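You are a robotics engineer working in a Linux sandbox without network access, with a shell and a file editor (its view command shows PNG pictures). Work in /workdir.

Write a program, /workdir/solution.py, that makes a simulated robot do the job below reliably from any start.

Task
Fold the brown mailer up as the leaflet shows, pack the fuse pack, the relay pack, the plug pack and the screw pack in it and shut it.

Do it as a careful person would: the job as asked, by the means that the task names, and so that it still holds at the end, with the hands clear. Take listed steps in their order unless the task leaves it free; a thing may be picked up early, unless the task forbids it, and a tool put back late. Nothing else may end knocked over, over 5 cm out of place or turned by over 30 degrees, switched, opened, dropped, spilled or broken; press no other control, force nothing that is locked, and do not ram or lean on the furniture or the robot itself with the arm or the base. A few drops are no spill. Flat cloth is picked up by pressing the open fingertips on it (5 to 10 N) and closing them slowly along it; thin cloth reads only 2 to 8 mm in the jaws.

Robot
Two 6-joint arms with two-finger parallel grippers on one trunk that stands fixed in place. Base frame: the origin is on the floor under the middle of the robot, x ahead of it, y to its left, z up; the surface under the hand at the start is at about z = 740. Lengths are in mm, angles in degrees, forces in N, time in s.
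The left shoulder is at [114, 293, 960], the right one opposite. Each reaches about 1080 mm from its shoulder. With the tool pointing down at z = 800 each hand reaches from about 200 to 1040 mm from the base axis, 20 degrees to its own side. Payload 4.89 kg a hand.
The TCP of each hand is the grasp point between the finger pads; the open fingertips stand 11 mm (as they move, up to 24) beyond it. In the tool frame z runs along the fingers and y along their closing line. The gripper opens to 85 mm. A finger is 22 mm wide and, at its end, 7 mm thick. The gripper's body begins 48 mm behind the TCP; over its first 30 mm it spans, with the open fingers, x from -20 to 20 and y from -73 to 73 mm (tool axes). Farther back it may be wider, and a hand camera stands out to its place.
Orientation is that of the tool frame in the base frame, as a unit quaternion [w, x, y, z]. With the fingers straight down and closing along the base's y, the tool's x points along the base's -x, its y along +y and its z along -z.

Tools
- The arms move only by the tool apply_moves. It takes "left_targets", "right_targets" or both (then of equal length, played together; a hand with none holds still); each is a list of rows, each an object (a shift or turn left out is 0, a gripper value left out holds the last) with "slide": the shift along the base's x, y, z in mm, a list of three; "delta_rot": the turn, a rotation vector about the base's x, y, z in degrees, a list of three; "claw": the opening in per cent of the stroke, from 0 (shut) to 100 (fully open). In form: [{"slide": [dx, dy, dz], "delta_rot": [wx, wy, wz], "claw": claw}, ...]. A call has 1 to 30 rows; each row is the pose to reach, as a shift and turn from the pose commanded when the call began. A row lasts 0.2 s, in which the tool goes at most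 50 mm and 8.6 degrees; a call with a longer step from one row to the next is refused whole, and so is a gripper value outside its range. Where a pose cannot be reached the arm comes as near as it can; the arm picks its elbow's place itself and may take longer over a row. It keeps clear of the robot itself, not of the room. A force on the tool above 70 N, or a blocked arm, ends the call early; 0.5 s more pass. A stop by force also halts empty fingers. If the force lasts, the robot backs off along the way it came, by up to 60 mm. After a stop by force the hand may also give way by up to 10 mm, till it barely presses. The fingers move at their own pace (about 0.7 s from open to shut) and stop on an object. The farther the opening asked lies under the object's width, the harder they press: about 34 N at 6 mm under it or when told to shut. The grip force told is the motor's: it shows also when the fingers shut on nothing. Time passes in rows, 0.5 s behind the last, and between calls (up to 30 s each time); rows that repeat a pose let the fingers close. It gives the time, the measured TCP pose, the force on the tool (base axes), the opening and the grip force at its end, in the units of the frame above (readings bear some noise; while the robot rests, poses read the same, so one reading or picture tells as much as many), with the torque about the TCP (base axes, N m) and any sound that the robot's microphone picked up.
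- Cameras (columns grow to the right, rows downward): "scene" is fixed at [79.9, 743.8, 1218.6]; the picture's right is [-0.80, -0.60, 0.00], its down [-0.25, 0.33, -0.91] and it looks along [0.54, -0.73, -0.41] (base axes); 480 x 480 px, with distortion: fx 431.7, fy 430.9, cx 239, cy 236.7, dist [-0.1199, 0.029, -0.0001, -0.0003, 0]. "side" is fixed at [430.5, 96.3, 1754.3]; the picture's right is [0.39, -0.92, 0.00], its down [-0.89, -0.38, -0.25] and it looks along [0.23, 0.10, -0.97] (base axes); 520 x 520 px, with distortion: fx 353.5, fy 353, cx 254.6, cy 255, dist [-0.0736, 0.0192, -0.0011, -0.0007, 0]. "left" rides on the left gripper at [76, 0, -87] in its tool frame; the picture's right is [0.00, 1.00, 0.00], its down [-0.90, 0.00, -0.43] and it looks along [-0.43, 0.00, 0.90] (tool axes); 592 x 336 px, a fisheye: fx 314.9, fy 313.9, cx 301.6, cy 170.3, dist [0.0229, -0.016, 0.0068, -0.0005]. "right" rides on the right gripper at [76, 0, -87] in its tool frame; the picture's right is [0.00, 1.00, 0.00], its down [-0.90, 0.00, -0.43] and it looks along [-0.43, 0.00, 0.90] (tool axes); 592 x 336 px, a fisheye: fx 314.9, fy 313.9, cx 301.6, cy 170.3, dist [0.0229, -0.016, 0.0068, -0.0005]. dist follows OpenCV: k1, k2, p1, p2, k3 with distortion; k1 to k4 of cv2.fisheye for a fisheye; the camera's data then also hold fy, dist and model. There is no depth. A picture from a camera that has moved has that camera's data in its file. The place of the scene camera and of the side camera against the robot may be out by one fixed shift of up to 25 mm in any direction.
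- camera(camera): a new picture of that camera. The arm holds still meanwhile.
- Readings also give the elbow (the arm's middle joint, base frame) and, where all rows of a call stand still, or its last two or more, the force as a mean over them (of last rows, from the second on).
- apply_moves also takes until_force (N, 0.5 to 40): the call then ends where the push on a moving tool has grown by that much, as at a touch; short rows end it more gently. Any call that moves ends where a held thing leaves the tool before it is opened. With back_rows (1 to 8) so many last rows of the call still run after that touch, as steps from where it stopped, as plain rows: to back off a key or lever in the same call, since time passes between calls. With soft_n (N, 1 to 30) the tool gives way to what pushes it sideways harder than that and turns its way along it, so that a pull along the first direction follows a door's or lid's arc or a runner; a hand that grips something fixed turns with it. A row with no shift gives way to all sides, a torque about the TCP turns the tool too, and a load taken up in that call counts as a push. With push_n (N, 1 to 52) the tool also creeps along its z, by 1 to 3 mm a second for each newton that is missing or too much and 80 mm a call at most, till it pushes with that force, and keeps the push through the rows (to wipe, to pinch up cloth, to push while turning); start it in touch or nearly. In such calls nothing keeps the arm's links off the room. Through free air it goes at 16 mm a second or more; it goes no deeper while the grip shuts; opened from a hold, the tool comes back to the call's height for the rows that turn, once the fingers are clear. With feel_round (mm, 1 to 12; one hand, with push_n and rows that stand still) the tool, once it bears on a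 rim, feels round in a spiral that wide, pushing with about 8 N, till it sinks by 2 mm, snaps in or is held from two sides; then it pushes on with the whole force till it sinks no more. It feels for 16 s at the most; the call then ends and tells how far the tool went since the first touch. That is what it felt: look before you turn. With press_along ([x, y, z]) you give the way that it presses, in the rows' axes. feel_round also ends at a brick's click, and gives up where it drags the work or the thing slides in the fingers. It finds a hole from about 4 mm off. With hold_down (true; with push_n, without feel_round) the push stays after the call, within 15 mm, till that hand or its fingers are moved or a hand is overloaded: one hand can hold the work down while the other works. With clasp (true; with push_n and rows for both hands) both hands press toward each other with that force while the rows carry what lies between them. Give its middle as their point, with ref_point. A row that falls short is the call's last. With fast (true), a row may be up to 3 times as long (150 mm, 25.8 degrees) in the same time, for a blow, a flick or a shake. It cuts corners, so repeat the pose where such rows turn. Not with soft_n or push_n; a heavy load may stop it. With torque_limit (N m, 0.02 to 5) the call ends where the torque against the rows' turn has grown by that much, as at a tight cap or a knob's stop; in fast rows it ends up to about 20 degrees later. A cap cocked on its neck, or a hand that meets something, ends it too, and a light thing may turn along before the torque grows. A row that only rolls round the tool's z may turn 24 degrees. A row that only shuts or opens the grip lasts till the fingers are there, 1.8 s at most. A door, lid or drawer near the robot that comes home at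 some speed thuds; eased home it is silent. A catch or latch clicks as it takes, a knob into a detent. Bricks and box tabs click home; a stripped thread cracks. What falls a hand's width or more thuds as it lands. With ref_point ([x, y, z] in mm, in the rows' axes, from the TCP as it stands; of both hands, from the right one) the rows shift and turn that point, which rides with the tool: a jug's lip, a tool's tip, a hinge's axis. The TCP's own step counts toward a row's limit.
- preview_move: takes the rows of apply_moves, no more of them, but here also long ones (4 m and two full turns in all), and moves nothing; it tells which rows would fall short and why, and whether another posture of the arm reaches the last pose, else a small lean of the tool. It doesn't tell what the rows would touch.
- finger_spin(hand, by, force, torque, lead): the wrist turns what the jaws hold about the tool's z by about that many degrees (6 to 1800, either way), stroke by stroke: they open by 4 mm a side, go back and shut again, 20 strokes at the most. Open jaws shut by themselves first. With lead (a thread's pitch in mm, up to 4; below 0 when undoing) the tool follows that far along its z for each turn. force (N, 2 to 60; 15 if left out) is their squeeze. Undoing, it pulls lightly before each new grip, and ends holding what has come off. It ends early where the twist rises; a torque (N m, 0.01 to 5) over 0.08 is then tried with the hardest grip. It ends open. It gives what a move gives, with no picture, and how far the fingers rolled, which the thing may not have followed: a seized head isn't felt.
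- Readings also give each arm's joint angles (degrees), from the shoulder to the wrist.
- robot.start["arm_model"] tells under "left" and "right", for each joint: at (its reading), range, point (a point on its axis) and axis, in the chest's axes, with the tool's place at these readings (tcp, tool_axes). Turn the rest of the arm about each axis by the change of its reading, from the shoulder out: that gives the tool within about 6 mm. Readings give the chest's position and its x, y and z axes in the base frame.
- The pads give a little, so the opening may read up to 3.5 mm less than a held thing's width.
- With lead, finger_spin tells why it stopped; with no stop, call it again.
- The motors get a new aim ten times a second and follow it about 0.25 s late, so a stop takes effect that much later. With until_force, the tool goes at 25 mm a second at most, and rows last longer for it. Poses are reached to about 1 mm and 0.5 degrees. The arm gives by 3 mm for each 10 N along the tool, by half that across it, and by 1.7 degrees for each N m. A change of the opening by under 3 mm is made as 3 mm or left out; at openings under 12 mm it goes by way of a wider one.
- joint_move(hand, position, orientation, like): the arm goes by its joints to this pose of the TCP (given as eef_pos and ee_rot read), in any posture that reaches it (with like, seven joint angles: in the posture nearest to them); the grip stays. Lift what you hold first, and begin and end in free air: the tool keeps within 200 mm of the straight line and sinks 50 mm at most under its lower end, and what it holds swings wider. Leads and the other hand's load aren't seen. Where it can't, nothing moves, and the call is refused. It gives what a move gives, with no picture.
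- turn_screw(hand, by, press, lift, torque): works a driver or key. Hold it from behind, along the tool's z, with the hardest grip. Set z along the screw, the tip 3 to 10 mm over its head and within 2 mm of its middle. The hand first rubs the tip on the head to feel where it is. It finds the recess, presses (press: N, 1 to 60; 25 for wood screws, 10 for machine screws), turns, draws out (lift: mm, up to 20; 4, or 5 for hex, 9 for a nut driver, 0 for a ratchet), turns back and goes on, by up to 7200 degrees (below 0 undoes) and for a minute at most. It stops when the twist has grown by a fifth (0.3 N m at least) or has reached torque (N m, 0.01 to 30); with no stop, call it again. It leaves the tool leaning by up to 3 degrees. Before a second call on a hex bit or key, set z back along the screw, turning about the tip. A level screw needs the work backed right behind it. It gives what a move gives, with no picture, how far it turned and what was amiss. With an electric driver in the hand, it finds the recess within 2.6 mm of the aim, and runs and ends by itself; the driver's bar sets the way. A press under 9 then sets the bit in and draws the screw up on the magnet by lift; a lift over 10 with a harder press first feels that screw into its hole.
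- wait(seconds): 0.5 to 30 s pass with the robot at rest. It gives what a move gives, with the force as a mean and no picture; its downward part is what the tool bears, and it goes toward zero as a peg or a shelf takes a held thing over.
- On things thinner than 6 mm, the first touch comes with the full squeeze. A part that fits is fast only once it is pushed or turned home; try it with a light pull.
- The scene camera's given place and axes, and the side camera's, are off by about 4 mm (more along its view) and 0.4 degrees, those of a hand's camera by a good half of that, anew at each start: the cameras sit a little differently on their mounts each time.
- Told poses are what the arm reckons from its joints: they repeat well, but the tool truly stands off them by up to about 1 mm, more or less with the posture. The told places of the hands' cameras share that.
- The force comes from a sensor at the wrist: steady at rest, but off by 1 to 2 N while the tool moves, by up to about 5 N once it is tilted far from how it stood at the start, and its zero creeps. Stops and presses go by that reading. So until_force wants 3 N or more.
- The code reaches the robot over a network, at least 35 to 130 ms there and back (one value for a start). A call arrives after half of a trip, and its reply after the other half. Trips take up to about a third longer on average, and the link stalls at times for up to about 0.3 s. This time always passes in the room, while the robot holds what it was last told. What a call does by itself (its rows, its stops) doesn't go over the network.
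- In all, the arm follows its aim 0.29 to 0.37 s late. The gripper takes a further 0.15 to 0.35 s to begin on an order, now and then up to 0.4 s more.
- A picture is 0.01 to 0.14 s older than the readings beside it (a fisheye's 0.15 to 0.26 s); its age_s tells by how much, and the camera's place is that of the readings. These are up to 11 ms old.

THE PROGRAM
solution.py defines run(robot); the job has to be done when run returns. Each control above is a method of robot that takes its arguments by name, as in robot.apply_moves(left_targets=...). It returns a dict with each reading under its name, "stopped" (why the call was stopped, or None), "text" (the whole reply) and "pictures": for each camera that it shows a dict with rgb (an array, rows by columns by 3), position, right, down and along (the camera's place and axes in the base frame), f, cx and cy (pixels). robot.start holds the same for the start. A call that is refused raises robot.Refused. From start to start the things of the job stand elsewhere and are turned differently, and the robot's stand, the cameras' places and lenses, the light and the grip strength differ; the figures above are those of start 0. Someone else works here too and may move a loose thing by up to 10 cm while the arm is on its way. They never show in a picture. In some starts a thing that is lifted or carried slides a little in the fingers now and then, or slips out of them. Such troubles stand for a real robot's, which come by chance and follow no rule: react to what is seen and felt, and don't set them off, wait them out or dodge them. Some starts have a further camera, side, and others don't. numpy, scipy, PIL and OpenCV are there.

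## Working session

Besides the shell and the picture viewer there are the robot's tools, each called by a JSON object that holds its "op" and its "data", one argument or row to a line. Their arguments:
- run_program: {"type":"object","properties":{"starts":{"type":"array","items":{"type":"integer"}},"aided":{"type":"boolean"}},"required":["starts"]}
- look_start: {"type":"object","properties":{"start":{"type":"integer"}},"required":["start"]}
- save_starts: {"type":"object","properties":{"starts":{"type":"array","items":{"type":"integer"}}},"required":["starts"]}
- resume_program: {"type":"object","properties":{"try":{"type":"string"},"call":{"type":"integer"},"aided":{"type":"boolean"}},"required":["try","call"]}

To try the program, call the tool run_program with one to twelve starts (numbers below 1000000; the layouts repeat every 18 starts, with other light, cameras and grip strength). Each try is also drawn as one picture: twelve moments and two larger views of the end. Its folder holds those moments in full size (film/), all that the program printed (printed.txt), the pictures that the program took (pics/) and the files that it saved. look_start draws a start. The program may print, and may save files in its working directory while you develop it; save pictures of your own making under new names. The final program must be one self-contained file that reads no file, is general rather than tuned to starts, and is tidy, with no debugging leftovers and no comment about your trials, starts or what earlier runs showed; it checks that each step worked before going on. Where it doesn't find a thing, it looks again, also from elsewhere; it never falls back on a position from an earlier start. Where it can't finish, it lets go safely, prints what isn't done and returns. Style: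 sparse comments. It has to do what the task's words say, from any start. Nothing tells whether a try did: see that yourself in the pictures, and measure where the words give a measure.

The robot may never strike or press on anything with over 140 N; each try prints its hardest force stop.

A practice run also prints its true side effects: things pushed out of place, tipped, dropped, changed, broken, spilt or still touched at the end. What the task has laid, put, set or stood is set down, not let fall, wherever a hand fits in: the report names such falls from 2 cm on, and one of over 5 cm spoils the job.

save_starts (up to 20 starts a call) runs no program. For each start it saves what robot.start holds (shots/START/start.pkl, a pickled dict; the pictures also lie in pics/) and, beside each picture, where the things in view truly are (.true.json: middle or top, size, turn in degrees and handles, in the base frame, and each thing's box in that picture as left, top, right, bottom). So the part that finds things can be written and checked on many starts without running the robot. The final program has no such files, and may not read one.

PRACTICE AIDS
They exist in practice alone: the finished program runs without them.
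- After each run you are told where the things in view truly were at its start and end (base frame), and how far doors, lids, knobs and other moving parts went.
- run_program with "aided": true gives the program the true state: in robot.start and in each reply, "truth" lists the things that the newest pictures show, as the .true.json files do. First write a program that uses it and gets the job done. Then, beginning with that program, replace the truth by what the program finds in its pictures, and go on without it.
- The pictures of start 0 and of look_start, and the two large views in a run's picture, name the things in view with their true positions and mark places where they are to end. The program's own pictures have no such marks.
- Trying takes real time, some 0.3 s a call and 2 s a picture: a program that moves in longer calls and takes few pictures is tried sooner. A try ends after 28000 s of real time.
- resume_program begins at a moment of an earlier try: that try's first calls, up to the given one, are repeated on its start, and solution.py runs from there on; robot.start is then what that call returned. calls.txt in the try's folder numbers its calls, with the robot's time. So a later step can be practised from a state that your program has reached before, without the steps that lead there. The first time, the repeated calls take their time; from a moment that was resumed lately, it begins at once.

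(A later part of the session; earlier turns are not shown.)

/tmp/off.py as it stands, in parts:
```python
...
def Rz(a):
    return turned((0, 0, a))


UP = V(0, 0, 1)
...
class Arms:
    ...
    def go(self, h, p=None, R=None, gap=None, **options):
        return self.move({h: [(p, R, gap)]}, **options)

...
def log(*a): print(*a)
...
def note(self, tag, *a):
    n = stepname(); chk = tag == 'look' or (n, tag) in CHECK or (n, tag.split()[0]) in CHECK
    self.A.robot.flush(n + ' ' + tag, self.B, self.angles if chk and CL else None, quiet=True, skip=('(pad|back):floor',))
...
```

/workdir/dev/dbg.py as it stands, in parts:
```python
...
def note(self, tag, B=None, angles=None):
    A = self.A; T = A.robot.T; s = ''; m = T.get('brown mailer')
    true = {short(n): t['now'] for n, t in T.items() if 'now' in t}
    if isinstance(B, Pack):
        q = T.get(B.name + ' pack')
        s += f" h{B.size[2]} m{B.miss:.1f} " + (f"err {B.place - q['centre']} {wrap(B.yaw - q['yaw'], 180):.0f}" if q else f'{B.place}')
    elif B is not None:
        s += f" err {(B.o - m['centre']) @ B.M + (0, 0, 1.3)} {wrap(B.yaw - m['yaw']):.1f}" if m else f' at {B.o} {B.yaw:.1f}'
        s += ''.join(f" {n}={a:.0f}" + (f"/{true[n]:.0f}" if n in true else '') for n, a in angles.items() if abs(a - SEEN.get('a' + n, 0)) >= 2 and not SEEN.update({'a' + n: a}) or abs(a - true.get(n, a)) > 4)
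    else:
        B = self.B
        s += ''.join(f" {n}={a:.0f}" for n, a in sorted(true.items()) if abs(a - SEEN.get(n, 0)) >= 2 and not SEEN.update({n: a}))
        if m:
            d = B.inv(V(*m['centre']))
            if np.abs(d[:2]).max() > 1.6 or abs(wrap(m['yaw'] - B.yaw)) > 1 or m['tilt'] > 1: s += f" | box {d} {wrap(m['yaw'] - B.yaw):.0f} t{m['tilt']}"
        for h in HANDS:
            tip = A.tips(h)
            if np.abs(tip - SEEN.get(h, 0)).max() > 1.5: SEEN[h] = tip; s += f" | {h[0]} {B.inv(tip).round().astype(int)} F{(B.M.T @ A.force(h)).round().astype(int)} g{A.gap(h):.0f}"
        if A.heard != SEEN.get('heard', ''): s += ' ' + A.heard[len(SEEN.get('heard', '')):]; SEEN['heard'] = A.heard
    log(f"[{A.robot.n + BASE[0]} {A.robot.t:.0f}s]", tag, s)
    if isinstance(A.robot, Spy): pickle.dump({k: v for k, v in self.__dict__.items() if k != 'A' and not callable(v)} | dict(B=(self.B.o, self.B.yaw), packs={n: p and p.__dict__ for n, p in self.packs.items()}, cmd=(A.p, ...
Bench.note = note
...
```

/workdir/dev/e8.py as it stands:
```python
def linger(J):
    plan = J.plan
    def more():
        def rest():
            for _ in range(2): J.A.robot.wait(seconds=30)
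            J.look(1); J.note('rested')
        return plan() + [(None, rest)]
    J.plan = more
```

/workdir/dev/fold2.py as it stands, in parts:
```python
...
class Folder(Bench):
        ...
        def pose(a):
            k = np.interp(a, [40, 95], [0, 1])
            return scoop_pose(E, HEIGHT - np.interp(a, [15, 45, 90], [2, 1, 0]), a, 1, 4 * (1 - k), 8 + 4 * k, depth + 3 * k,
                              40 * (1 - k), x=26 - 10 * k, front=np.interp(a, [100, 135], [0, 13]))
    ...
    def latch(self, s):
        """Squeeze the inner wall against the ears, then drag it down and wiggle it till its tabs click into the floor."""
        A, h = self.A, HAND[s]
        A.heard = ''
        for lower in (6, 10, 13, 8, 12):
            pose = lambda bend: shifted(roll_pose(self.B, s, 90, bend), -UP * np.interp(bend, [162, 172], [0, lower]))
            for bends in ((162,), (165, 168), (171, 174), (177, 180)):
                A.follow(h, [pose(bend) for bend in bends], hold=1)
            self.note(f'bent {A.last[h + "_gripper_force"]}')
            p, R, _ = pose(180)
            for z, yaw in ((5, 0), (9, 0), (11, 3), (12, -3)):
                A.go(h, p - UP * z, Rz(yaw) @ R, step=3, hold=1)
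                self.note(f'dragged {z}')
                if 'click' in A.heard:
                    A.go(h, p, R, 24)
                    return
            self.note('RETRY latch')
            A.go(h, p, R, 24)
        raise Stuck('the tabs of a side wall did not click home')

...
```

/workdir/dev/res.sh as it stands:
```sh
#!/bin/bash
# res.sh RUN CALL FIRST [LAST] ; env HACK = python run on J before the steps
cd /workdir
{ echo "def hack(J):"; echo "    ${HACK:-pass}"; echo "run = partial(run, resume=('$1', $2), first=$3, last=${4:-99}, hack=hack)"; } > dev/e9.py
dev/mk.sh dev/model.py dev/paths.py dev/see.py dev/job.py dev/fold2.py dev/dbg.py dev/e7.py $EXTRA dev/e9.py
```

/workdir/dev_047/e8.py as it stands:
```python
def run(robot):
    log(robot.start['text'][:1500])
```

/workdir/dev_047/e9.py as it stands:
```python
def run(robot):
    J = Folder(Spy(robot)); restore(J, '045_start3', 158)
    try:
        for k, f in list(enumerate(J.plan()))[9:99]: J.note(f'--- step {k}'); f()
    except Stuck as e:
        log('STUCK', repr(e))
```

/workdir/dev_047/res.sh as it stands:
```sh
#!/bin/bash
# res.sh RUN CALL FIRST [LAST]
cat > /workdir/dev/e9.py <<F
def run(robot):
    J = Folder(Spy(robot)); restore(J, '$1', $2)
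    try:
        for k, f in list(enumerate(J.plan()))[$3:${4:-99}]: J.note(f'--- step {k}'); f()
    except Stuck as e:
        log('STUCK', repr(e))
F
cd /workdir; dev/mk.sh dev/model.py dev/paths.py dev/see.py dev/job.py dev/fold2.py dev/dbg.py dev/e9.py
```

```bash
cd /workdir; sed -i "s/cmd=(A.p, A.R), presses=A.presses)/cmd=(A.p, A.R), presses=A.presses, carried=None)/" dev/dbg.py; for r in 41 42; do awk '/step 10/,/step 11/' runs/058_start$r/log.txt | sed -E 's/(bear|fear)[LR]=[0-9/]+ ?//g' | cut -c1-170; done; grep -B3 SLIP runs/058_start3[68]/log.txt -h | cut -c1-150; sed -n 165,172p runs/058_start41/calls.txt
```

```text
[162 338s] --- step 10  | box [-1.7 -0.7  0.9] -0 t0 | l [-136    0  165] F[-1  1  0] g30
[163 342s] entry  outerL=36 topL=1 | box [-1.7 -0.7  0.9] -0 t0 | l [-185  -17   45] F[-4  4  1] g0
[165 347s] opened  innerL=12 outerL=90 topL=40 | box [-1.7 -0.7  0.9] -0 t0 | l [-86 -16  80] F[-2  2  3] g57
   STOP 169 stopped in row 3 (right hand): the force on the tool passed its limit at 70 N (the readings are from after the
[172 359s] bent 20.6  innerL=100 topL=81 | l [-90 -15  27] F[-4  0  0] g10 | r [24 -1  6] F[ 2 -5 23] g0 heard: click, click
[173 360s] dragged 5 
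[176 366s] seated  innerL=90 topL=90 | l [-89 -16  62] F[-1 -2 21] g0
[180 371s] fit search=False share 0.97 spread 1.4  err [0.4 0.2 0.4] 0.2 outerL=89/90 topL=90/90 innerL=90/90
[180 371s] --- step 11  | l [-134   -1  165] F[0 1 0] g30
[178 384s] --- step 10  | l [-135    0  164] F[ 0 -1  0] g30
[179 388s] entry  outerL=36 topL=1 | l [-184  -15   44] F[-4 -4  2] g0
[181 393s] opened  front=88 innerL=12 outerL=90 topL=40 | l [-85 -15  80] F[-2 -1  2] g56
[186 404s] bent 12.2  innerL=94 topL=76 | l [-89 -15  28] F[-1  2  3] g15
[187 405s] dragged 5 
[188 406s] dragged 9 
[189 407s] dragged 11  | l [-88 -14  25] F[-1 -1 21] g16
[190 408s] dragged 12 
[190 408s] RETRY latch 
[195 417s] bent 7.6  innerL=108 topL=69 | l [-90 -15  23] F[-3  1  0] g11
[196 418s] dragged 5  | r [25 -2  5] F[ 3 -1 24] g0
[197 420s] dragged 9  | l [-90 -15  19] F[-6 -1 12] g11
[198 422s] dragged 11  | l [-90 -15  16] F[-5  1  9] g12
[199 423s] dragged 12 
[199 423s] RETRY latch 
[204 430s] bent 3.4  | l [-90 -15  21] F[-3  3  2] g10
[205 432s] dragged 5  | l [-90 -15  18] F[-3  1  7] g11
[206 433s] dragged 9  | l [-90 -15  16] F[-5 -1 11] g11
[207 435s] dragged 11  | l [-90 -15  14] F[-5  0 10] g12
[208 436s] dragged 12  | l [-90 -15  12] F[-5 -1  9] g12
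[208 436s] RETRY latch 
[213 444s] bent 3.1  innerL=106 topL=73 | l [-90 -15  26] F[-3  1  1] g10
[214 445s] dragged 5  innerL=100 topL=80 | l [-90 -15  22] F[-4  0  3] g10 heard: click, click
[217 451s] seated  innerL=89 topL=92 | l [-88 -16  61] F[-1 -5 20] g0
[221 456s] fit search=False share 0.98 spread 1.3  err [ 0.5 -0.   1. ] -0.2 front=88/88 outerL=88/90 topL=90/90 innerL=90/89
[221 456s] --- step 11  | l [-134   -1  166] F[ 0 -1  0] g30
[224 457s] fuse at 34  h17 m0.5 err [-0.6 -0.5  0.4] -0
[227 462s] grasped  | l [-391  146    4] F[0 2 1] g40
   STOP 228 stopped in row 7 (left hand): the held thing left the tool; the commanded pose is now the measured one
[228 464s] SLIP  | l [-280   51   35] F[0 0 1] g32
--
[258 510s] fuse at 34  h17 m0.5 err [0.1 0.5 0.4] -0
[261 515s] grasped  | l [-410  -10    4] F[0 0 0] g40
   STOP 262 stopped in row 12 (left hand): the held thing left the tool; the commanded pose is now the measured one
[262 518s] SLIP  | l [-210   -9   35] F[ 1  0 -1] g29
165 346.9 s apply_moves
166 350.0 s apply_moves
167 351.1 s apply_moves
168 353.2 s apply_moves
169 355.5 s apply_moves
170 357.0 s apply_moves
171 357.9 s apply_moves
172 359.1 s apply_moves
```

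```bash
cd /workdir; python3 - <<'E'
import glob,re
for d in sorted(glob.glob('runs/050*')+glob.glob('runs/058*')):
    out=''; st={}
    for l in open(d+'/log.txt'):
        for k,v in re.findall(r'(inner|top)[LR]=(\d+)',l.split('|')[0]):
            if 'fit' not in l: st[k]=v
        if ' opened' in l: out+='\n   '+d[-2:]+(' L' if '| l' in l and 'outerL' in l else ' R')
        m=re.search(r'\[\s*(-?\d+)\s+(-?\d+)\s+(-?\d+)\] F\[([^\]]*)\] g(\d+)',l.split('box')[-1].split(' t')[-1] if 'box' in l else l)
        if ' bent ' in l and 'flap' not in l: out+=f" | B{l.split()[3]} i{st.get('inner')} t{st.get('top')} u{m.group(1)} z{m.group(3)} g{m.group(5)}"
        if 'dragged' in l: out+=' d'+l.split()[3]+(f"(F{m.group(4).split()[-1]})" if m else '')
        if 'click' in l: out+=' CLICK'+str(l.count('click'))
        if 'limit at' in l: out+=' STOP70'
        if 'seated' in l: out+=f" => i{st.get('inner')} t{st.get('top')}"
    print(out,end='')
E
```

```text
 STOP70
   19 L | B6.8 i109 t71 u-90 z28 g9 d5(F9) CLICK2 => i89 t92
   19 R | B3.4 i111 t69 u90 z27 g9 d5(F4) d9(F5) CLICK2 => i91 t90
   27 L | B5.9 i100 t80 u-91 z25 g10 CLICK2 d5 => i90 t91
   27 R | B0.0 i107 t70 u90 z28 g11 d5(F7) CLICK2 => i92 t89
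   34 L | B5.7 i108 t70 u-90 z28 g10 d5(F8) d9(F8) d11(F9) d12 | B2.8 i101 t80 u-90 z22 g9 CLICK2 d5(F4) => i92 t89
   34 R | B15.6 i101 t72 u89 z28 g13 d5 d9 d11(F22) d12(F15) | B27.2 i109 t73 u91 z23 g9 d5 d9 d11(F23) d12 CLICK2 => i94 t87
   36 L | B11.2 i111 t69 u-90 z28 g9 d5 d9(F19) CLICK2 => i94 t87
   36 R | B10.3 i110 t70 u91 z29 g9 d5 CLICK2 => i91 t89
   38 L | B15.8 i114 t66 u-91 z29 g9 d5 d9(F20) CLICK2 => i89 t91
   38 R | B14.0 i112 t67 u91 z27 g9 d5 d9(F16) d11 CLICK2 => i91 t90
   41 L STOP70 | B20.6 i100 t81 u-90 z27 g10 CLICK2 d5 => i90 t90
   41 R | B20.2 i115 t65 u-94 z55 g16 d5 d9 d11 d12(F24) CLICK2 => i93 t87
   42 L | B12.2 i94 t76 u-89 z28 g15 d5 d9 d11(F21) d12 | B7.6 i108 t69 u-90 z23 g11 d5(F24) d9(F12) d11(F9) d12 | B3.4 i108 t69 u-90 z21 g10 d5(F7) d9(F11) d11(F10) d12(F9) | B3.1 i106 t73 u-90 z26 g10 d5(F3) CLICK2 => i89 t92
   42 R | B7.6 i106 t70 u88 z27 g12 d5 d9(F11) d11 d12(F12) | B6.4 i111 t70 u89 z23 g10 d5 d9(F10) CLICK2 => i93 t88
   48 L | B14.1 i108 t69 u-90 z29 g11 d5 d9(F5) CLICK2 => i90 t91
   48 R | B6.9 i108 t70 u89 z28 g11 d5(F10) d9(F10) d11 d12(F10) | B5.1 i108 t70 u90 z23 g10 d5(F6) d9(F7) CLICK2 => i91 t89
   53 L | B8.5 i110 t70 u-90 z29 g9 d5(F12) CLICK2 => i94 t86
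   53 R | B15.4 i102 t78 u-96 z55 g18 d5(F4) CLICK2 => i88 t92
```

```bash
cd /workdir; python3 - <<'E'
p='dev/fold2.py'; s=open(p).read()
old=s[s.index("            self.note(f'bent {A.last"):s.index("                self.note(f'dragged {z}')")]
s=s.replace(old,'''            A.go(h, gap=2)
            self.note(f'bent {A.last[h + "_gripper_force"]}')
            p, R, _ = pose(180)
            for z, yaw in ((3, 0), (6, 0), (9, 0), (11, 3), (12, -3)):
                A.go(h, p - UP * z, Rz(yaw) @ R, step=3, hold=1)
''').replace("(6, 10, 13, 8, 12)","(8, 11, 6, 13, 9, 12)")
open(p,'w').write(s)
E
cat > dev/T <<'E'
#!/usr/bin/env python3
import glob,re,sys
for d in sorted(sum((glob.glob(f'/workdir/runs/{n}*') for n in sys.argv[1:]), [])):
    out=''; st={}
    for l in open(d+'/log.txt'):
        for k,v in re.findall(r'(inner|top)[LR]=(\d+)',l.split('|')[0]):
            if 'fit' not in l: st[k]=v
        if ' opened' in l: out+='\n   '+d[-3:]+(' L' if '| l' in l and 'outerL' in l else ' R')
        m=re.search(r'\[\s*(-?\d+)\s+(-?\d+)\s+(-?\d+)\] F\[([^\]]*)\] g(\d+)',l)
        if ' bent ' in l and 'flap' not in l: out+=f" | B{l.split()[3]} i{st.get('inner')} t{st.get('top')}" + (f" u{m.group(1)} z{m.group(3)} g{m.group(5)}" if m else '')
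        if 'dragged' in l: out+=' d'+l.split()[3]+(f"(F{m.group(4).split()[-1]})" if m else '')
        if 'click' in l: out+=' CLICK'+str(l.count('click'))
        if 'limit at' in l: out+=' STOP70'
        if 'seated' in l: out+=f" => i{st.get('inner')} t{st.get('top')}"
    print(out,end='')
print()
E
chmod +x dev/T; dev/res.sh 058_start42 178 10
```

```text
(no output)
```

{"op": "resume_program", "data": {
  "try": "058_start42",
  "call": 178,
  "aided": true
}}

```text
start 42: the program ran to its end; ended at 793 s after 232 calls; force stops 0; side effects: none; picture: runs/059_start42/film.png
truly, at the start (base frame, mm): brown mailer middle [784.0, -13.0, 741.0], turned 58.0 degrees; fuse pack middle [624.0, 381.0, 748.0], turned 34.0 degrees; brown mailer inside top [780.0, -11.0, 743.0], turned 58.0 degrees; relay pack middle [823.0, 240.0, 748.0], turned 78.0 degrees; plug pack middle [652.0, -387.0, 748.0], turned -59.0 degrees; screw pack middle [713.0, -273.0, 748.0], turned 105.0 degrees; brown mailer left inner wall middle [685.0, -173.0, 741.0], turned to 0.0 degrees (shut 90.0, open 0.0); brown mailer left wall top middle [702.0, -146.0, 741.0], turned to 0.0 degrees (shut 90.0, open 0.0); brown mailer left front ear middle [794.0, -153.0, 741.0], turned to -0.0 degrees (shut 90.0, open 0.0); brown mailer left outer wall middle [719.0, -118.0, 741.0], turned to -0.0 degrees (shut 90.0, open 0.0); brown mailer tuck flap middle [576.0, 115.0, 741.0], turned to -0.0 degrees (shut 90.0, open 0.0); brown mailer left back ear middle [654.0, -67.0, 741.0], turned to 0.0 degrees (shut 90.0, open 0.0); brown mailer right lid wing middle [696.0, 162.0, 741.0], turned to 0.0 degrees (shut 90.0, open 0.0); brown mailer lid middle [643.0, 74.0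, 741.0], turned to -0.0 degrees (shut 90.0, open 0.0); brown mailer right back ear middle [773.0, 127.0, 741.0], turned to 0.0 degrees (shut 90.0, open 0.0); brown mailer left lid wing middle [588.0, -14.0, 741.0], turned to 0.0 degrees (shut 90.0, open 0.0)
truly, at the end (base frame, mm): brown mailer middle [612.0, -15.0, 741.0], turned -87.0 degrees; fuse pack middle [613.0, 13.0, 751.0], turned 3.0 degrees; brown mailer inside top [616.0, -15.0, 743.0], turned -87.0 degrees; relay pack middle [612.0, 13.0, 768.0], turned 3.0 degrees; plug pack middle [615.0, -44.0, 751.0], turned 3.0 degrees; screw pack middle [616.0, -44.0, 768.0], turned -177.0 degrees; brown mailer right wall top middle [616.0, -105.0, 800.0], turned to 93.0 degrees (shut 90.0, open 0.0); brown mailer right front ear middle [586.0, -106.0, 770.0], turned to 89.5 degrees (shut 90.0, open 0.0); brown mailer right outer wall middle [616.0, -108.0, 771.0], turned to 89.5 degrees (shut 90.0, open 0.0); brown mailer right lid wing middle [616.0, -97.0, 778.0], turned to 89.8 degrees (shut 90.0, open 0.0); brown mailer left wall top middle [608.0, 75.0, 800.0], turned to 93.2 degrees (shut 90.0, open 0.0); brown mailer right inner wall middle [616.0, -101.0, 771.0], turned to 86.3 degrees (shut 90.0, open 0.0); brown mailer right back ear middle [646.0, -103.0, 769.0], turned to 89.5 degrees (shut 90.0, open 0.0); brown mailer left outer wall middle [608.0, 79.0, 771.0], turned to 89.5 degrees (shut 90.0, open 0.0); brown mailer left front ear middle [577.0, 74.0, 770.0], turned to 89.5 degrees (shut 90.0, open 0.0); brown mailer left lid wing middle [608.0, 67.0, 778.0], turned to 91.1 degrees (shut 90.0, open 0.0)
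truly, parts that move: brown mailer left inner wall turns from 90 (shut) to 0 (open) degrees: 0 at the start, 0 to 110.2 on the way, 86.1 at the end; brown mailer left wall top turns from 90 (shut) to 0 (open) degrees: 0 at the start, -0.8 to 99.3 on the way, 93.2 at the end; brown mailer left front ear turns from 90 (shut) to 0 (open) degrees: -0 at the start, -71.7 to 144.4 on the way, 89.5 at the end; brown mailer left outer wall turns from 90 (shut) to 0 (open) degrees: -0 at the start, -0 to 90.5 on the way, 89.5 at the end; brown mailer tuck flap turns from 90 (shut) to 0 (open) degrees: -0 at the start, -0.3 to 120.7 on the way, 89.5 at the end; brown mailer left back ear turns from 90 (shut) to 0 (open) degrees: 0 at the start, -75.4 to 146 on the way, 89.5 at the end; brown mailer right lid wing turns from 90 (shut) to 0 (open) degrees: 0 at the start, 0 to 152.3 on the way, 89.8 at the end; brown mailer lid turns from 90 (shut) to 0 (open) degrees: -0 at the start, -2.9 to 90.1 on the way, 90.1 at the end
```

```bash
cd /workdir; dev/S; dev/T 059
```

```text
== 059_start42 [410 793s] DON
 10 [192 409s] RETRY latch 
    shares 0.89 0.95 lid ['90', '90', '90']

   t42 L | B20.0 i101 t72 u-89 z28 g14 d3 d6 d9 d11 d12(F30) | B16.6 i110 t70 u-91 z24 g9 d3 d6 d9 CLICK2 => i90 t91
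   t42 R | B20.2 i110 t70 u89 z27 g9 d3 d6 d9 CLICK2 => i92 t88
```

```bash
cd /workdir; sed -i 's/(8, 11, 6, 13, 9, 12)/(13, 10, 15, 8, 12, 14)/' dev/fold2.py; echo "run = partial(run, hack=linger)" > dev/e9.py; dev/dbg.sh dev/e8.py dev/e9.py
```

```text
(no output)
```

{"op": "run_program", "data": {
  "starts": [36,38,53,41],
  "aided": true
}}

```text
start 36: the program ran to its end; ended at 874 s after 440 calls; force stops 0; side effects: none; picture: runs/060_start36/film.png
truly, at the start (base frame, mm): brown mailer middle [673.0, 165.0, 741.0], turned -158.0 degrees; fuse pack middle [730.0, 402.0, 748.0], turned -20.0 degrees; brown mailer inside top [675.0, 161.0, 743.0], turned -158.0 degrees; relay pack middle [647.0, 435.0, 748.0], turned 19.0 degrees; plug pack middle [577.0, -141.0, 748.0], turned -113.0 degrees; screw pack middle [529.0, -40.0, 748.0], turned 171.0 degrees; brown mailer right lid wing middle [640.0, -28.0, 741.0], turned to 0.0 degrees (shut 90.0, open 0.0); brown mailer right back ear middle [599.0, 46.0, 741.0], turned to 0.0 degrees (shut 90.0, open 0.0); brown mailer right inner wall middle [499.0, 94.0, 741.0], turned to 0.0 degrees (shut 90.0, open 0.0); brown mailer right wall top middle [529.0, 106.0, 741.0], turned to 0.0 degrees (shut 90.0, open 0.0); brown mailer lid middle [736.0, 11.0, 741.0], turned to -0.0 degrees (shut 90.0, open 0.0); brown mailer right outer wall middle [559.0, 118.0, 741.0], turned to -0.0 degrees (shut 90.0, open 0.0); brown mailer tuck flap middle [765.0, -61.0, 741.0], turned to -0.0 degrees (shut 90.0, open 0.0); brown mailer back wall middle [705.0, 87.0, 741.0], turned to -0.0 degrees (shut 90.0, open 0.0); brown mailer front wall middle [642.0, 242.0, 741.0], turned to 0.0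 degrees (shut 90.0, open 0.0); brown mailer left front ear middle [748.0, 284.0, 741.0], turned to -0.0 degrees (shut 90.0, open 0.0)
truly, at the end (base frame, mm): brown mailer middle [607.0, 3.0, 741.0], turned -86.0 degrees; fuse pack middle [607.0, 32.0, 751.0], turned 4.0 degrees; brown mailer inside top [611.0, 3.0, 743.0], turned -86.0 degrees; relay pack middle [607.0, 32.0, 768.0], turned 4.0 degrees; plug pack middle [609.0, -26.0, 751.0], turned -176.0 degrees; screw pack middle [609.0, -26.0, 768.0], turned -176.0 degrees; brown mailer right wall top middle [613.0, -87.0, 800.0], turned to 93.4 degrees (shut 90.0, open 0.0); brown mailer right lid wing middle [613.0, -79.0, 777.0], turned to 90.6 degrees (shut 90.0, open 0.0); brown mailer right outer wall middle [613.0, -90.0, 771.0], turned to 89.5 degrees (shut 90.0, open 0.0); brown mailer right inner wall middle [613.0, -83.0, 771.0], turned to 85.9 degrees (shut 90.0, open 0.0); brown mailer right front ear middle [582.0, -89.0, 770.0], turned to 89.5 degrees (shut 90.0, open 0.0); brown mailer right back ear middle [643.0, -85.0, 769.0], turned to 89.5 degrees (shut 90.0, open 0.0); brown mailer lid middle [608.0, 3.0, 799.0], turned to 90.5 degrees (shut 90.0, open 0.0); brown mailer tuck flap middle [556.0, 0.0, 771.0], turned to 89.1 degrees (shut 90.0, open 0.0); brown mailer back wall middle [661.0, 6.0, 771.0], turned to 91.1 degrees (shut 90.0, open 0.0); brown mailer front wall middle [553.0, -1.0, 771.0], turned to 89.2 degrees (shut 90.0, open 0.0)
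truly, parts that move: brown mailer right lid wing turns from 90 (shut) to 0 (open) degrees: 0 at the start, 0 to 154.1 on the way, 90.6 at the end; brown mailer right back ear turns from 90 (shut) to 0 (open) degrees: 0 at the start, -76.1 to 144.4 on the way, 89.5 at the end; brown mailer right inner wall turns from 90 (shut) to 0 (open) degrees: 0 at the start, 0 to 110.1 on the way, 85.9 at the end; brown mailer right wall top turns from 90 (shut) to 0 (open) degrees: 0 at the start, 0 to 99 on the way, 93.4 at the end; brown mailer lid turns from 90 (shut) to 0 (open) degrees: -0 at the start, -3 to 90.5 on the way, 90.5 at the end; brown mailer right outer wall turns from 90 (shut) to 0 (open) degrees: -0 at the start, -0 to 90.5 on the way, 89.5 at the end; brown mailer tuck flap turns from 90 (shut) to 0 (open) degrees: -0 at the start, -0.1 to 125.1 on the way, 89.1 at the end; brown mailer back wall turns from 90 (shut) to 0 (open) degrees: -0 at the start, -0 to 161.7 on the way, 91.1 at the end

start 38: the program ran to its end; ended at 874 s after 421 calls; force stops 0; side effects: none; picture: runs/060_start38/film.png
truly, at the start (base frame, mm): brown mailer middle [701.0, 125.0, 741.0], turned 72.0 degrees; fuse pack middle [581.0, 393.0, 748.0], turned 90.0 degrees; brown mailer inside top [697.0, 126.0, 743.0], turned 72.0 degrees; relay pack middle [884.0, 254.0, 748.0], turned -3.0 degrees; plug pack middle [648.0, -163.0, 748.0], turned 154.0 degrees; screw pack middle [786.0, -308.0, 748.0], turned 68.0 degrees; brown mailer right inner wall middle [758.0, 304.0, 741.0], turned to 0.0 degrees (shut 90.0, open 0.0); brown mailer right wall top middle [748.0, 273.0, 741.0], turned to 0.0 degrees (shut 90.0, open 0.0); brown mailer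 right back ear middle [657.0, 258.0, 741.0], turned to 0.0 degrees (shut 90.0, open 0.0); brown mailer right outer wall middle [738.0, 242.0, 741.0], turned to -0.0 degrees (shut 90.0, open 0.0); brown mailer left inner wall middle [644.0, -54.0, 741.0], turned to 0.0 degrees (shut 90.0, open 0.0); brown mailer left wall top middle [654.0, -24.0, 741.0], turned to 0.0 degrees (shut 90.0, open 0.0); brown mailer right lid wing middle [574.0, 274.0, 741.0], turned to 0.0 degrees (shut 90.0, open 0.0); brown mailer left back ear middle [588.0, 41.0, 741.0], turned to 0.0 degrees (shut 90.0, open 0.0); brown mailer right front ear middle [814.0, 208.0, 741.0], turned to -0.0 degrees (shut 90.0, open 0.0); brown mailer left outer wall middle [664.0, 8.0, 741.0], turned to -0.0 degrees (shut 90.0, open 0.0)
truly, at the end (base frame, mm): brown mailer middle [619.0, -12.0, 741.0], turned -86.0 degrees; fuse pack middle [617.0, 18.0, 751.0], turned 4.0 degrees; brown mailer inside top [623.0, -12.0, 743.0], turned -86.0 degrees; relay pack middle [617.0, 18.0, 768.0], turned 4.0 degrees; plug pack middle [620.0, -41.0, 751.0], turned -176.0 degrees; screw pack middle [621.0, -41.0, 768.0], turned 4.0 degrees; brown mailer right wall top middle [625.0, -102.0, 800.0], turned to 94.9 degrees (shut 90.0, open 0.0); brown mailer right lid wing middle [625.0, -94.0, 777.0], turned to 90.4 degrees (shut 90.0, open 0.0); brown mailer right outer wall middle [625.0, -105.0, 771.0], turned to 89.6 degrees (shut 90.0, open 0.0); brown mailer right inner wall middle [624.0, -99.0, 771.0], turned to 85.2 degrees (shut 90.0, open 0.0); brown mailer right front ear middle [594.0, -104.0, 770.0], turned to 89.5 degrees (shut 90.0, open 0.0); brown mailer right back ear middle [654.0, -100.0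, 769.0], turned to 89.5 degrees (shut 90.0, open 0.0); brown mailer lid middle [619.0, -12.0, 799.0], turned to 90.6 degrees (shut 90.0, open 0.0); brown mailer tuck flap middle [567.0, -16.0, 771.0], turned to 88.9 degrees (shut 90.0, open 0.0); brown mailer back wall middle [672.0, -9.0, 771.0], turned to 91.1 degrees (shut 90.0, open 0.0); brown mailer front wall middle [564.0, -16.0, 771.0], turned to 89.3 degrees (shut 90.0, open 0.0)
truly, parts that move: brown mailer right inner wall turns from 90 (shut) to 0 (open) degrees: 0 at the start, 0 to 105.5 on the way, 85.2 at the end; brown mailer right wall top turns from 90 (shut) to 0 (open) degrees: 0 at the start, 0 to 99.2 on the way, 94.9 at the end; brown mailer right back ear turns from 90 (shut) to 0 (open) degrees: 0 at the start, -76.6 to 148.5 on the way, 89.5 at the end; brown mailer right outer wall turns from 90 (shut) to 0 (open) degrees: -0 at the start, -0 to 90.5 on the way, 89.6 at the end; brown mailer left inner wall turns from 90 (shut) to 0 (open) degrees: 0 at the start, 0 to 113.1 on the way, 86.1 at the end; brown mailer left wall top turns from 90 (shut) to 0 (open) degrees: 0 at the start, -0.8 to 98.9 on the way, 93.2 at the end; brown mailer right lid wing turns from 90 (shut) to 0 (open) degrees: 0 at the start, 0 to 153 on the way, 90.4 at the end; brown mailer left back ear turns from 90 (shut) to 0 (open) degrees: 0 at the start, -76.6 to 144.9 on the way, 89.5 at the end

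start 53: the program ran to its end; ended at 871 s after 407 calls; force stops 0; side effects: none; picture: runs/060_start53/film.png
truly, at the start (base frame, mm): brown mailer middle [696.0, 132.0, 741.0], turned 0.0 degrees; fuse pack middle [708.0, 526.0, 748.0], turned 122.0 degrees; brown mailer inside top [696.0, 136.0, 743.0], turned 0.0 degrees; relay pack middle [886.0, 366.0, 748.0], turned 163.0 degrees; plug pack middle [673.0, -192.0, 748.0], turned 179.0 degrees; screw pack middle [803.0, -197.0, 748.0], turned 87.0 degrees; brown mailer left lid wing middle [594.0, 298.0, 741.0], turned to 0.0 degrees (shut 90.0, open 0.0); brown mailer tuck flap middle [698.0, 375.0, 741.0], turned to -0.0 degrees (shut 90.0, open 0.0); brown mailer lid middle [697.0, 297.0, 741.0], turned to -0.0 degrees (shut 90.0, open 0.0); brown mailer left front ear middle [582.0, 50.0, 741.0], turned to -0.0 degrees (shut 90.0, open 0.0); brown mailer left back ear middle [583.0, 215.0, 741.0], turned to 0.0 degrees (shut 90.0, open 0.0); brown mailer front wall middle [696.0, 49.0, 741.0], turned to 0.0 degrees (shut 90.0, open 0.0); brown mailer back wall middle [697.0, 215.0, 741.0], turned to -0.0 degrees (shut 90.0, open 0.0); brown mailer left wall top middle [541.0, 133.0, 741.0], turned to 0.0 degrees (shut 90.0, open 0.0); brown mailer left outer wall middle [573.0, 132.0, 741.0], turned to -0.0 degrees (shut 90.0, open 0.0); brown mailer left inner wall middle [508.0, 133.0, 741.0], turned to 0.0 degrees (shut 90.0, open 0.0)
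truly, at the end (base frame, mm): brown mailer middle [620.0, -15.0, 741.0], turned -87.0 degrees; fuse pack middle [618.0, 14.0, 751.0], turned -177.0 degrees; brown mailer inside top [624.0, -14.0, 743.0], turned -87.0 degrees; relay pack middle [618.0, 15.0, 768.0], turned -176.0 degrees; plug pack middle [622.0, -43.0, 751.0], turned -177.0 degrees; screw pack middle [615.0, -43.0, 768.0], turned 3.0 degrees; brown mailer right wall top middle [625.0, -105.0, 800.0], turned to 93.3 degrees (shut 90.0, open 0.0); brown mailer right lid wing middle [625.0, -96.0, 778.0], turned to 90.0 degrees (shut 90.0, open 0.0); brown mailer right outer wall middle [625.0, -108.0, 771.0], turned to 89.5 degrees (shut 90.0, open 0.0); brown mailer right inner wall middle [625.0, -101.0, 771.0], turned to 86.0 degrees (shut 90.0, open 0.0); brown mailer right front ear middle [594.0, -106.0, 770.0], turned to 89.5 degrees (shut 90.0, open 0.0); brown mailer right back ear middle [655.0, -103.0, 769.0], turned to 89.5 degrees (shut 90.0, open 0.0); brown mailer lid middle [620.0, -15.0, 799.0], turned to 90.2 degrees (shut 90.0, open 0.0); brown mailer tuck flap middle [569.0, -18.0, 772.0], turned to 89.4 degrees (shut 90.0, open 0.0); brown mailer front wall middle [566.0, -18.0, 771.0], turned to 89.2 degrees (shut 90.0, open 0.0); brown mailer back wall middle [673.0, -12.0, 771.0], turned to 91.1 degrees (shut 90.0, open 0.0)
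truly, parts that move: brown mailer left lid wing turns from 90 (shut) to 0 (open) degrees: 0 at the start, 0 to 153.1 on the way, 90.4 at the end; brown mailer tuck flap turns from 90 (shut) to 0 (open) degrees: -0 at the start, -0 to 121.2 on the way, 89.4 at the end; brown mailer lid turns from 90 (shut) to 0 (open) degrees: -0 at the start, -2.1 to 90.2 on the way, 90.2 at the end; brown mailer left front ear turns from 90 (shut) to 0 (open) degrees: -0 at the start, -70.1 to 140.5 on the way, 89.5 at the end; brown mailer left back ear turns from 90 (shut) to 0 (open) degrees: 0 at the start, -76.7 to 145.1 on the way, 89.5 at the end; brown mailer front wall turns from 90 (shut) to 0 (open) degrees: 0 at the start, 0 to 158.4 on the way, 89.2 at the end; brown mailer back wall turns from 90 (shut) to 0 (open) degrees: -0 at the start, -0 to 161.9 on the way, 91.1 at the end; brown mailer left wall top turns from 90 (shut) to 0 (open) degrees: 0 at the start, -0.7 to 99 on the way, 93.6 at the end

start 41: the program ran to its end; ended at 785 s after 387 calls; force stops 0; side effects: none; picture: runs/060_start41/film.png
truly, at the start (base frame, mm): brown mailer middle [555.0, 29.0, 741.0], turned -102.0 degrees; fuse pack middle [754.0, 226.0, 748.0], turned 51.0 degrees; brown mailer inside top [559.0, 28.0, 743.0], turned -102.0 degrees; relay pack middle [556.0, 334.0, 748.0], turned 33.0 degrees; plug pack middle [646.0, -271.0, 748.0], turned -40.0 degrees; screw pack middle [726.0, -318.0, 748.0], turned 177.0 degrees; brown mailer left inner wall middle [595.0, 213.0, 741.0], turned to 0.0 degrees (shut 90.0, open 0.0); brown mailer left wall top middle [588.0, 181.0, 741.0], turned to 0.0 degrees (shut 90.0, open 0.0); brown mailer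 left outer wall middle [581.0, 149.0, 741.0], turned to -0.0 degrees (shut 90.0, open 0.0); brown mailer left back ear middle [659.0, 122.0, 741.0], turned to 0.0 degrees (shut 90.0, open 0.0); brown mailer left front ear middle [499.0, 157.0, 741.0], turned to -0.0 degrees (shut 90.0, open 0.0); brown mailer left lid wing middle [739.0, 95.0, 741.0], turned to 0.0 degrees (shut 90.0, open 0.0); brown mailer right inner wall middle [515.0, -155.0, 741.0], turned to 0.0 degrees (shut 90.0, open 0.0); brown mailer back wall middle [637.0, 11.0, 741.0], turned to -0.0 degrees (shut 90.0, open 0.0); brown mailer right wall top middle [522.0, -124.0, 741.0], turned to 0.0 degrees (shut 90.0, open 0.0); brown mailer right outer wall middle [529.0, -91.0, 741.0], turned to -0.0 degrees (shut 90.0, open 0.0)
truly, at the end (base frame, mm): brown mailer middle [582.0, 4.0, 741.0], turned -87.0 degrees; fuse pack middle [581.0, 34.0, 751.0], turned 3.0 degrees; brown mailer inside top [586.0, 4.0, 743.0], turned -87.0 degrees; relay pack middle [581.0, 33.0, 768.0], turned 3.0 degrees; plug pack middle [584.0, -25.0, 751.0], turned 2.0 degrees; screw pack middle [584.0, -25.0, 768.0], turned -177.0 degrees; brown mailer right wall top middle [586.0, -86.0, 800.0], turned to 93.7 degrees (shut 90.0, open 0.0); brown mailer right lid wing middle [586.0, -78.0, 779.0], turned to 90.3 degrees (shut 90.0, open 0.0); brown mailer right outer wall middle [586.0, -89.0, 771.0], turned to 89.5 degrees (shut 90.0, open 0.0); brown mailer right inner wall middle [586.0, -82.0, 771.0], turned to 85.6 degrees (shut 90.0, open 0.0); brown mailer right front ear middle [556.0, -88.0, 770.0], turned to 89.5 degrees (shut 90.0, open 0.0); brown mailer lid middle [582.0, 4.0, 800.0], turned to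 89.3 degrees (shut 90.0, open 0.0); brown mailer tuck flap middle [530.0, 1.0, 774.0], turned to 90.3 degrees (shut 90.0, open 0.0); brown mailer back wall middle [635.0, 7.0, 771.0], turned to 91.1 degrees (shut 90.0, open 0.0); brown mailer front wall middle [527.0, 1.0, 771.0], turned to 89.2 degrees (shut 90.0, open 0.0); brown mailer left wall top middle [577.0, 94.0, 800.0], turned to 93.6 degrees (shut 90.0, open 0.0)
truly, parts that move: brown mailer left inner wall turns from 90 (shut) to 0 (open) degrees: 0 at the start, 0 to 110.5 on the way, 85.7 at the end; brown mailer left wall top turns from 90 (shut) to 0 (open) degrees: 0 at the start, -0.8 to 98.8 on the way, 93.6 at the end; brown mailer left outer wall turns from 90 (shut) to 0 (open) degrees: -0 at the start, -0 to 90.5 on the way, 89.5 at the end; brown mailer left back ear turns from 90 (shut) to 0 (open) degrees: 0 at the start, -76.1 to 146.4 on the way, 89.5 at the end; brown mailer left front ear turns from 90 (shut) to 0 (open) degrees: -0 at the start, -73.1 to 143.7 on the way, 89.5 at the end; brown mailer left lid wing turns from 90 (shut) to 0 (open) degrees: 0 at the start, 0 to 152.9 on the way, 90.2 at the end; brown mailer right inner wall turns from 90 (shut) to 0 (open) degrees: 0 at the start, 0 to 100.6 on the way, 85.6 at the end; brown mailer back wall turns from 90 (shut) to 0 (open) degrees: -0 at the start, -0 to 161.7 on the way, 91.1 at the end
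```

```bash
cd /workdir; dev/S; dev/T 060
```

```text
== 060_start36 [440 874s] DON limits 432 892  
  1 [39 56s] SLIP  | r [167 421  31] F[0 0 0] g26
 13 [236 470s] RETRY latch 
 15 [270 526s] SLIP  | l [-210  -10   36] F[0 1 1] g29
    shares 0.89 0.96 lid ['90', '90', '90']
== 060_start38 [421 874s] DON limits 536 924  
 17 [323 622s] stowed  h17 m2.0 err [ 5.4  1.6 -0. ] 0
 18 [345 652s] stowed  h17 m2.3 err [ 15.7   3.  -17. ] -2
    shares 0.89 0.95 lid ['91', '91', '91']
== 060_start41 [387 785s] DON limits 432 868  
    shares 0.89 0.96 lid ['89', '89', '89']
== 060_start53 [407 871s] DON limits 480 968  
  1 [19 28s] screw at 120  h17 m1.6 err [-1.5  4.3 -0.2] 1
  1 [22 31s] screw at 34  h17 m2.0 err [-0.6  4.4 -0.2] 0
 18 [315 618s] screw at 34  h17 m2.8 err [ 7.2  0.1 -0.2] 1
 18 [331 642s] stowed  | box [0.8 1.7 1.7] -0 t0 | r [135  -1 165] F[ 0  0 -1] g30
    shares 0.85 0.95 lid ['90', '90', '90']

   t36 L | B10.5 i111 t69 u-90 z21 g9 d3 d6 d9(F16) CLICK2 => i91 t89
   t36 R | B17.5 i84 t83 u-95 z54 g18 d3 d6 d9 d11(F33) d12 | B8.7 i110 t70 u91 z26 g9 d3 d6 d9 d11 CLICK2 => i90 t91
   t38 L | B9.3 i113 t67 u-90 z20 g9 d3 d6(F12) d9 CLICK2 => i90 t90
   t38 R | B21.0 i104 t77 u91 z21 g9 d3 d6 d9 d11 CLICK2 => i89 t91
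   t41 L | B30.9 i110 t70 u-91 z25 g9 d3 d6 d9 d11 CLICK2 => i92 t88
   t41 R | B26.8 i100 t80 u-95 z55 g16 d3 => i89 t92
   t53 L | B24.0 i110 t70 u-90 z26 g9 d3 d6 d9 CLICK2 => i93 t87
   t53 R | B24.0 i110 t70 u91 z24 g9 d3 d6 d9 CLICK2 => i89 t91
```

```bash
cd /workdir; ls; ls dev; wc -l dev/base.py dev/model.py dev/paths.py dev/see.py dev/job.py dev/fold2.py; cat dev/dbg.sh; cat dev/base.py
```

```text
dev
dev_047
dev_old
pics
runs
shots
solution.py
start0
L
S
T
a.png
b.png
base.py
cam.py
chk.py
col.py
dbg.py
dbg.sh
e1.py
e2.py
e3.py
e4.py
e5.py
e6.py
e7.py
e8.py
e9.py
fold.py
fold2.py
geo.py
job.py
m0.png
m1.png
mk.sh
mock.py
model.py
mont.py
o012.png
o016.png
o1.py
o10.py
o11.py
o12.py
o13.py
o2.py
o3.py
o4.py
o5.py
o6.py
o7.py
o8.py
o9.py
off.sh
paths.py
res.sh
see.py
seq.py
summ.py
t1.py
tv.py
  196 dev/base.py
   52 dev/model.py
  173 dev/paths.py
  250 dev/see.py
  266 dev/job.py
  418 dev/fold2.py
 1355 total
#!/bin/bash
cd /workdir; dev/mk.sh dev/model.py dev/paths.py dev/see.py dev/job.py dev/fold2.py dev/dbg.py dev/e7.py "$@"
"""Fold a roll-end mailer from its flat blank, pack four packs in it and shut it. Units: mm, degrees, N."""
import re
from functools import partial
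from itertools import product

import cv2
import numpy as np
from scipy.optimize import least_squares
from scipy.spatial.transform import Rotation

HANDS = ('left', 'right')
HAND = {-1: 'left', 1: 'right'}
SIDE = {-1: 'L', 1: 'R'}
STROKE = 85.2
TABLE_GUESS = 740


class Stuck(Exception):
    """A step cannot be done."""


class Blocked(Stuck):
    """A move was stopped or fell short."""


class Slipped(Stuck):
    """A carried thing left the fingers."""


def V(*a):
    return np.array(a, float)


def unit(v):
    return np.asarray(v, float) / np.linalg.norm(v)


def sin(a):
    return np.sin(np.radians(a))


def cos(a):
    return np.cos(np.radians(a))


def wrap(a, period=360):
    return (a + period / 2) % period - period / 2


def steps(a, b, most):
    return np.linspace(a, b, int(np.ceil(abs(b - a) / most)) + 1)


def turned(vector):
    return Rotation.from_rotvec(np.radians(vector)).as_matrix()


def turn_of(R):
    return np.degrees(Rotation.from_matrix(R).as_rotvec())


def Rx(a):
    return turned((a, 0, 0))


def Ry(a):
    return turned((0, a, 0))


def Rz(a):
    return turned((0, 0, a))


UP = V(0, 0, 1)
DOWN = np.diag([-1., 1., -1.])


def tip_len(gap):
    """How far the fingertips stand beyond the TCP."""
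    return np.sqrt(57.5 ** 2 - (37 - (STROKE - min(gap, STROKE)) / 2) ** 2) - 33


class Frame:
    def __init__(self, origin, yaw):
        self.o, self.yaw, self.M = np.array(origin, float), yaw, Rz(yaw)

    def P(self, *p):
        return self.o + self.M @ np.ravel(p)

    def inv(self, p):
        return (p - self.o) @ self.M


class Arms:
    """Moves both hands through absolute poses, each a (place, rotation, gap); None keeps a part as it is."""

    def __init__(self, robot):
        self.robot, self.last = robot, robot.start
        self.p, self.R, self.presses = {}, {}, {}
        self.heard = ''
        for h in HANDS:
            self.sync(h)

    def sync(self, h):
        self.p[h], self.R[h] = self.pos(h), self.rot(h)

    def pos(self, h):
        return V(*self.last[h + '_eef_pos'])

    def rot(self, h):
        return Rotation.from_quat(np.roll(self.last[h + '_ee_rot'], -1)).as_matrix()

    def gap(self, h):
        return self.last[h + '_finger_gap']

    def force(self, h):
        return V(*self.last[h + '_contact_force'])

    def tips(self, h):
        return self.pos(h) + self.rot(h)[:, 2] * tip_len(self.gap(h))

    def rows(self, ways, step, hold):
        now = {h: (self.p[h], self.R[h]) for h in ways}
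        rows = {h: [] for h in ways}
        for i in range(max(map(len, ways.values()))):
            legs = {}
            for h, way in ways.items():
                p, R, gap = way[min(i, len(way) - 1)]
                p0, R0 = now[h]
                now[h] = (p0 if p is None else p, R0 if R is None else R)
                legs[h] = (p0, R0, now[h][0] - p0, turn_of(now[h][1] @ R0.T), gap)
            n = max(1, *(int(np.ceil(max(np.linalg.norm(d) / step, np.linalg.norm(w) / 8) - 1e-6)) for _, _, d, w, _ in legs.values()))
            for h, (p0, R0, d, w, gap) in legs.items():
                rows[h] += [(p0 + d * k / n, turned(w * k / n) @ R0, gap) for k in range(1, n + 1)]
        return {h: r + r[-1:] * hold for h, r in rows.items()}

    def row(self, h, p, R, gap):
        row = {'slide': (p - self.p[h]).tolist(), 'delta_rot': turn_of(R @ self.R[h].T).tolist()}
        if gap is not None:
            row['claw'] = float(np.clip(gap / STROKE * 100, 0, 100))
        return row

    def play(self, rows, options):
        self.last = self.robot.apply_moves(**{h + '_targets': [self.row(h, *pose) for pose in rows[h]] for h in rows}, **options)
        self.heard += ' '.join(re.findall('heard:.*', self.last['text']))
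        stopped = self.last['stopped'] or ''
        for h in HANDS:
            if stopped or h in rows and 'push_n' in options:
                self.sync(h)
            elif h in rows:
                self.p[h], self.R[h] = rows[h][-1][:2]
        if any(np.linalg.norm(self.pos(h) - self.p[h]) > 22 for h in rows):
            raise Blocked('a hand fell short of its aim')
        return stopped

    def move(self, ways, step=40, hold=0, carrying=False, **options):
        """Play the hands' lists of poses together. Tells whether a touch that was asked for ended the move.
        After a stop by a passing force the move goes on slowly."""
        rows = self.rows(ways, step, hold)
        self.presses = {h: force for h, force in self.presses.items() if h not in ways}
        stops = overloads = 0
        while any(rows.values()):
            stopped = self.play({h: r[:30] for h, r in rows.items()}, options)
            if not stopped:
                rows = {h: r[30:] for h, r in rows.items()}
                continue
            stops += 1
            if 'passed its limit' in stopped:
                overloads += 1
                step = min(step, 12)
                for h, force in list(self.presses.items()):
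                    self.press(h, force)
            elif 'held thing left' in stopped:
                if carrying:
                    raise Slipped('a pack slipped out of the fingers')
            elif 'until_force' in options:
                return True
            else:
                raise Blocked(stopped)
            if overloads > 1 or stops > 5:
                raise Blocked(stopped)
            row = int((re.findall(r'row (\d+)', stopped) or [1])[0])
            rows = self.rows({h: r[row - 1:] or r[-1:] for h, r in rows.items()}, step, 0)
        return False

    def follow(self, h, way, **options):
        return self.move({h: way}, **options)

    def go(self, h, p=None, R=None, gap=None, **options):
        return self.move({h: [(p, R, gap)]}, **options)

    def press(self, h, force):
        """Push straight down till this hand is moved again."""
        self.go(h, push_n=force, hold_down=True, hold=3, press_along=[0, 0, -1])
        self.presses[h] = force
```

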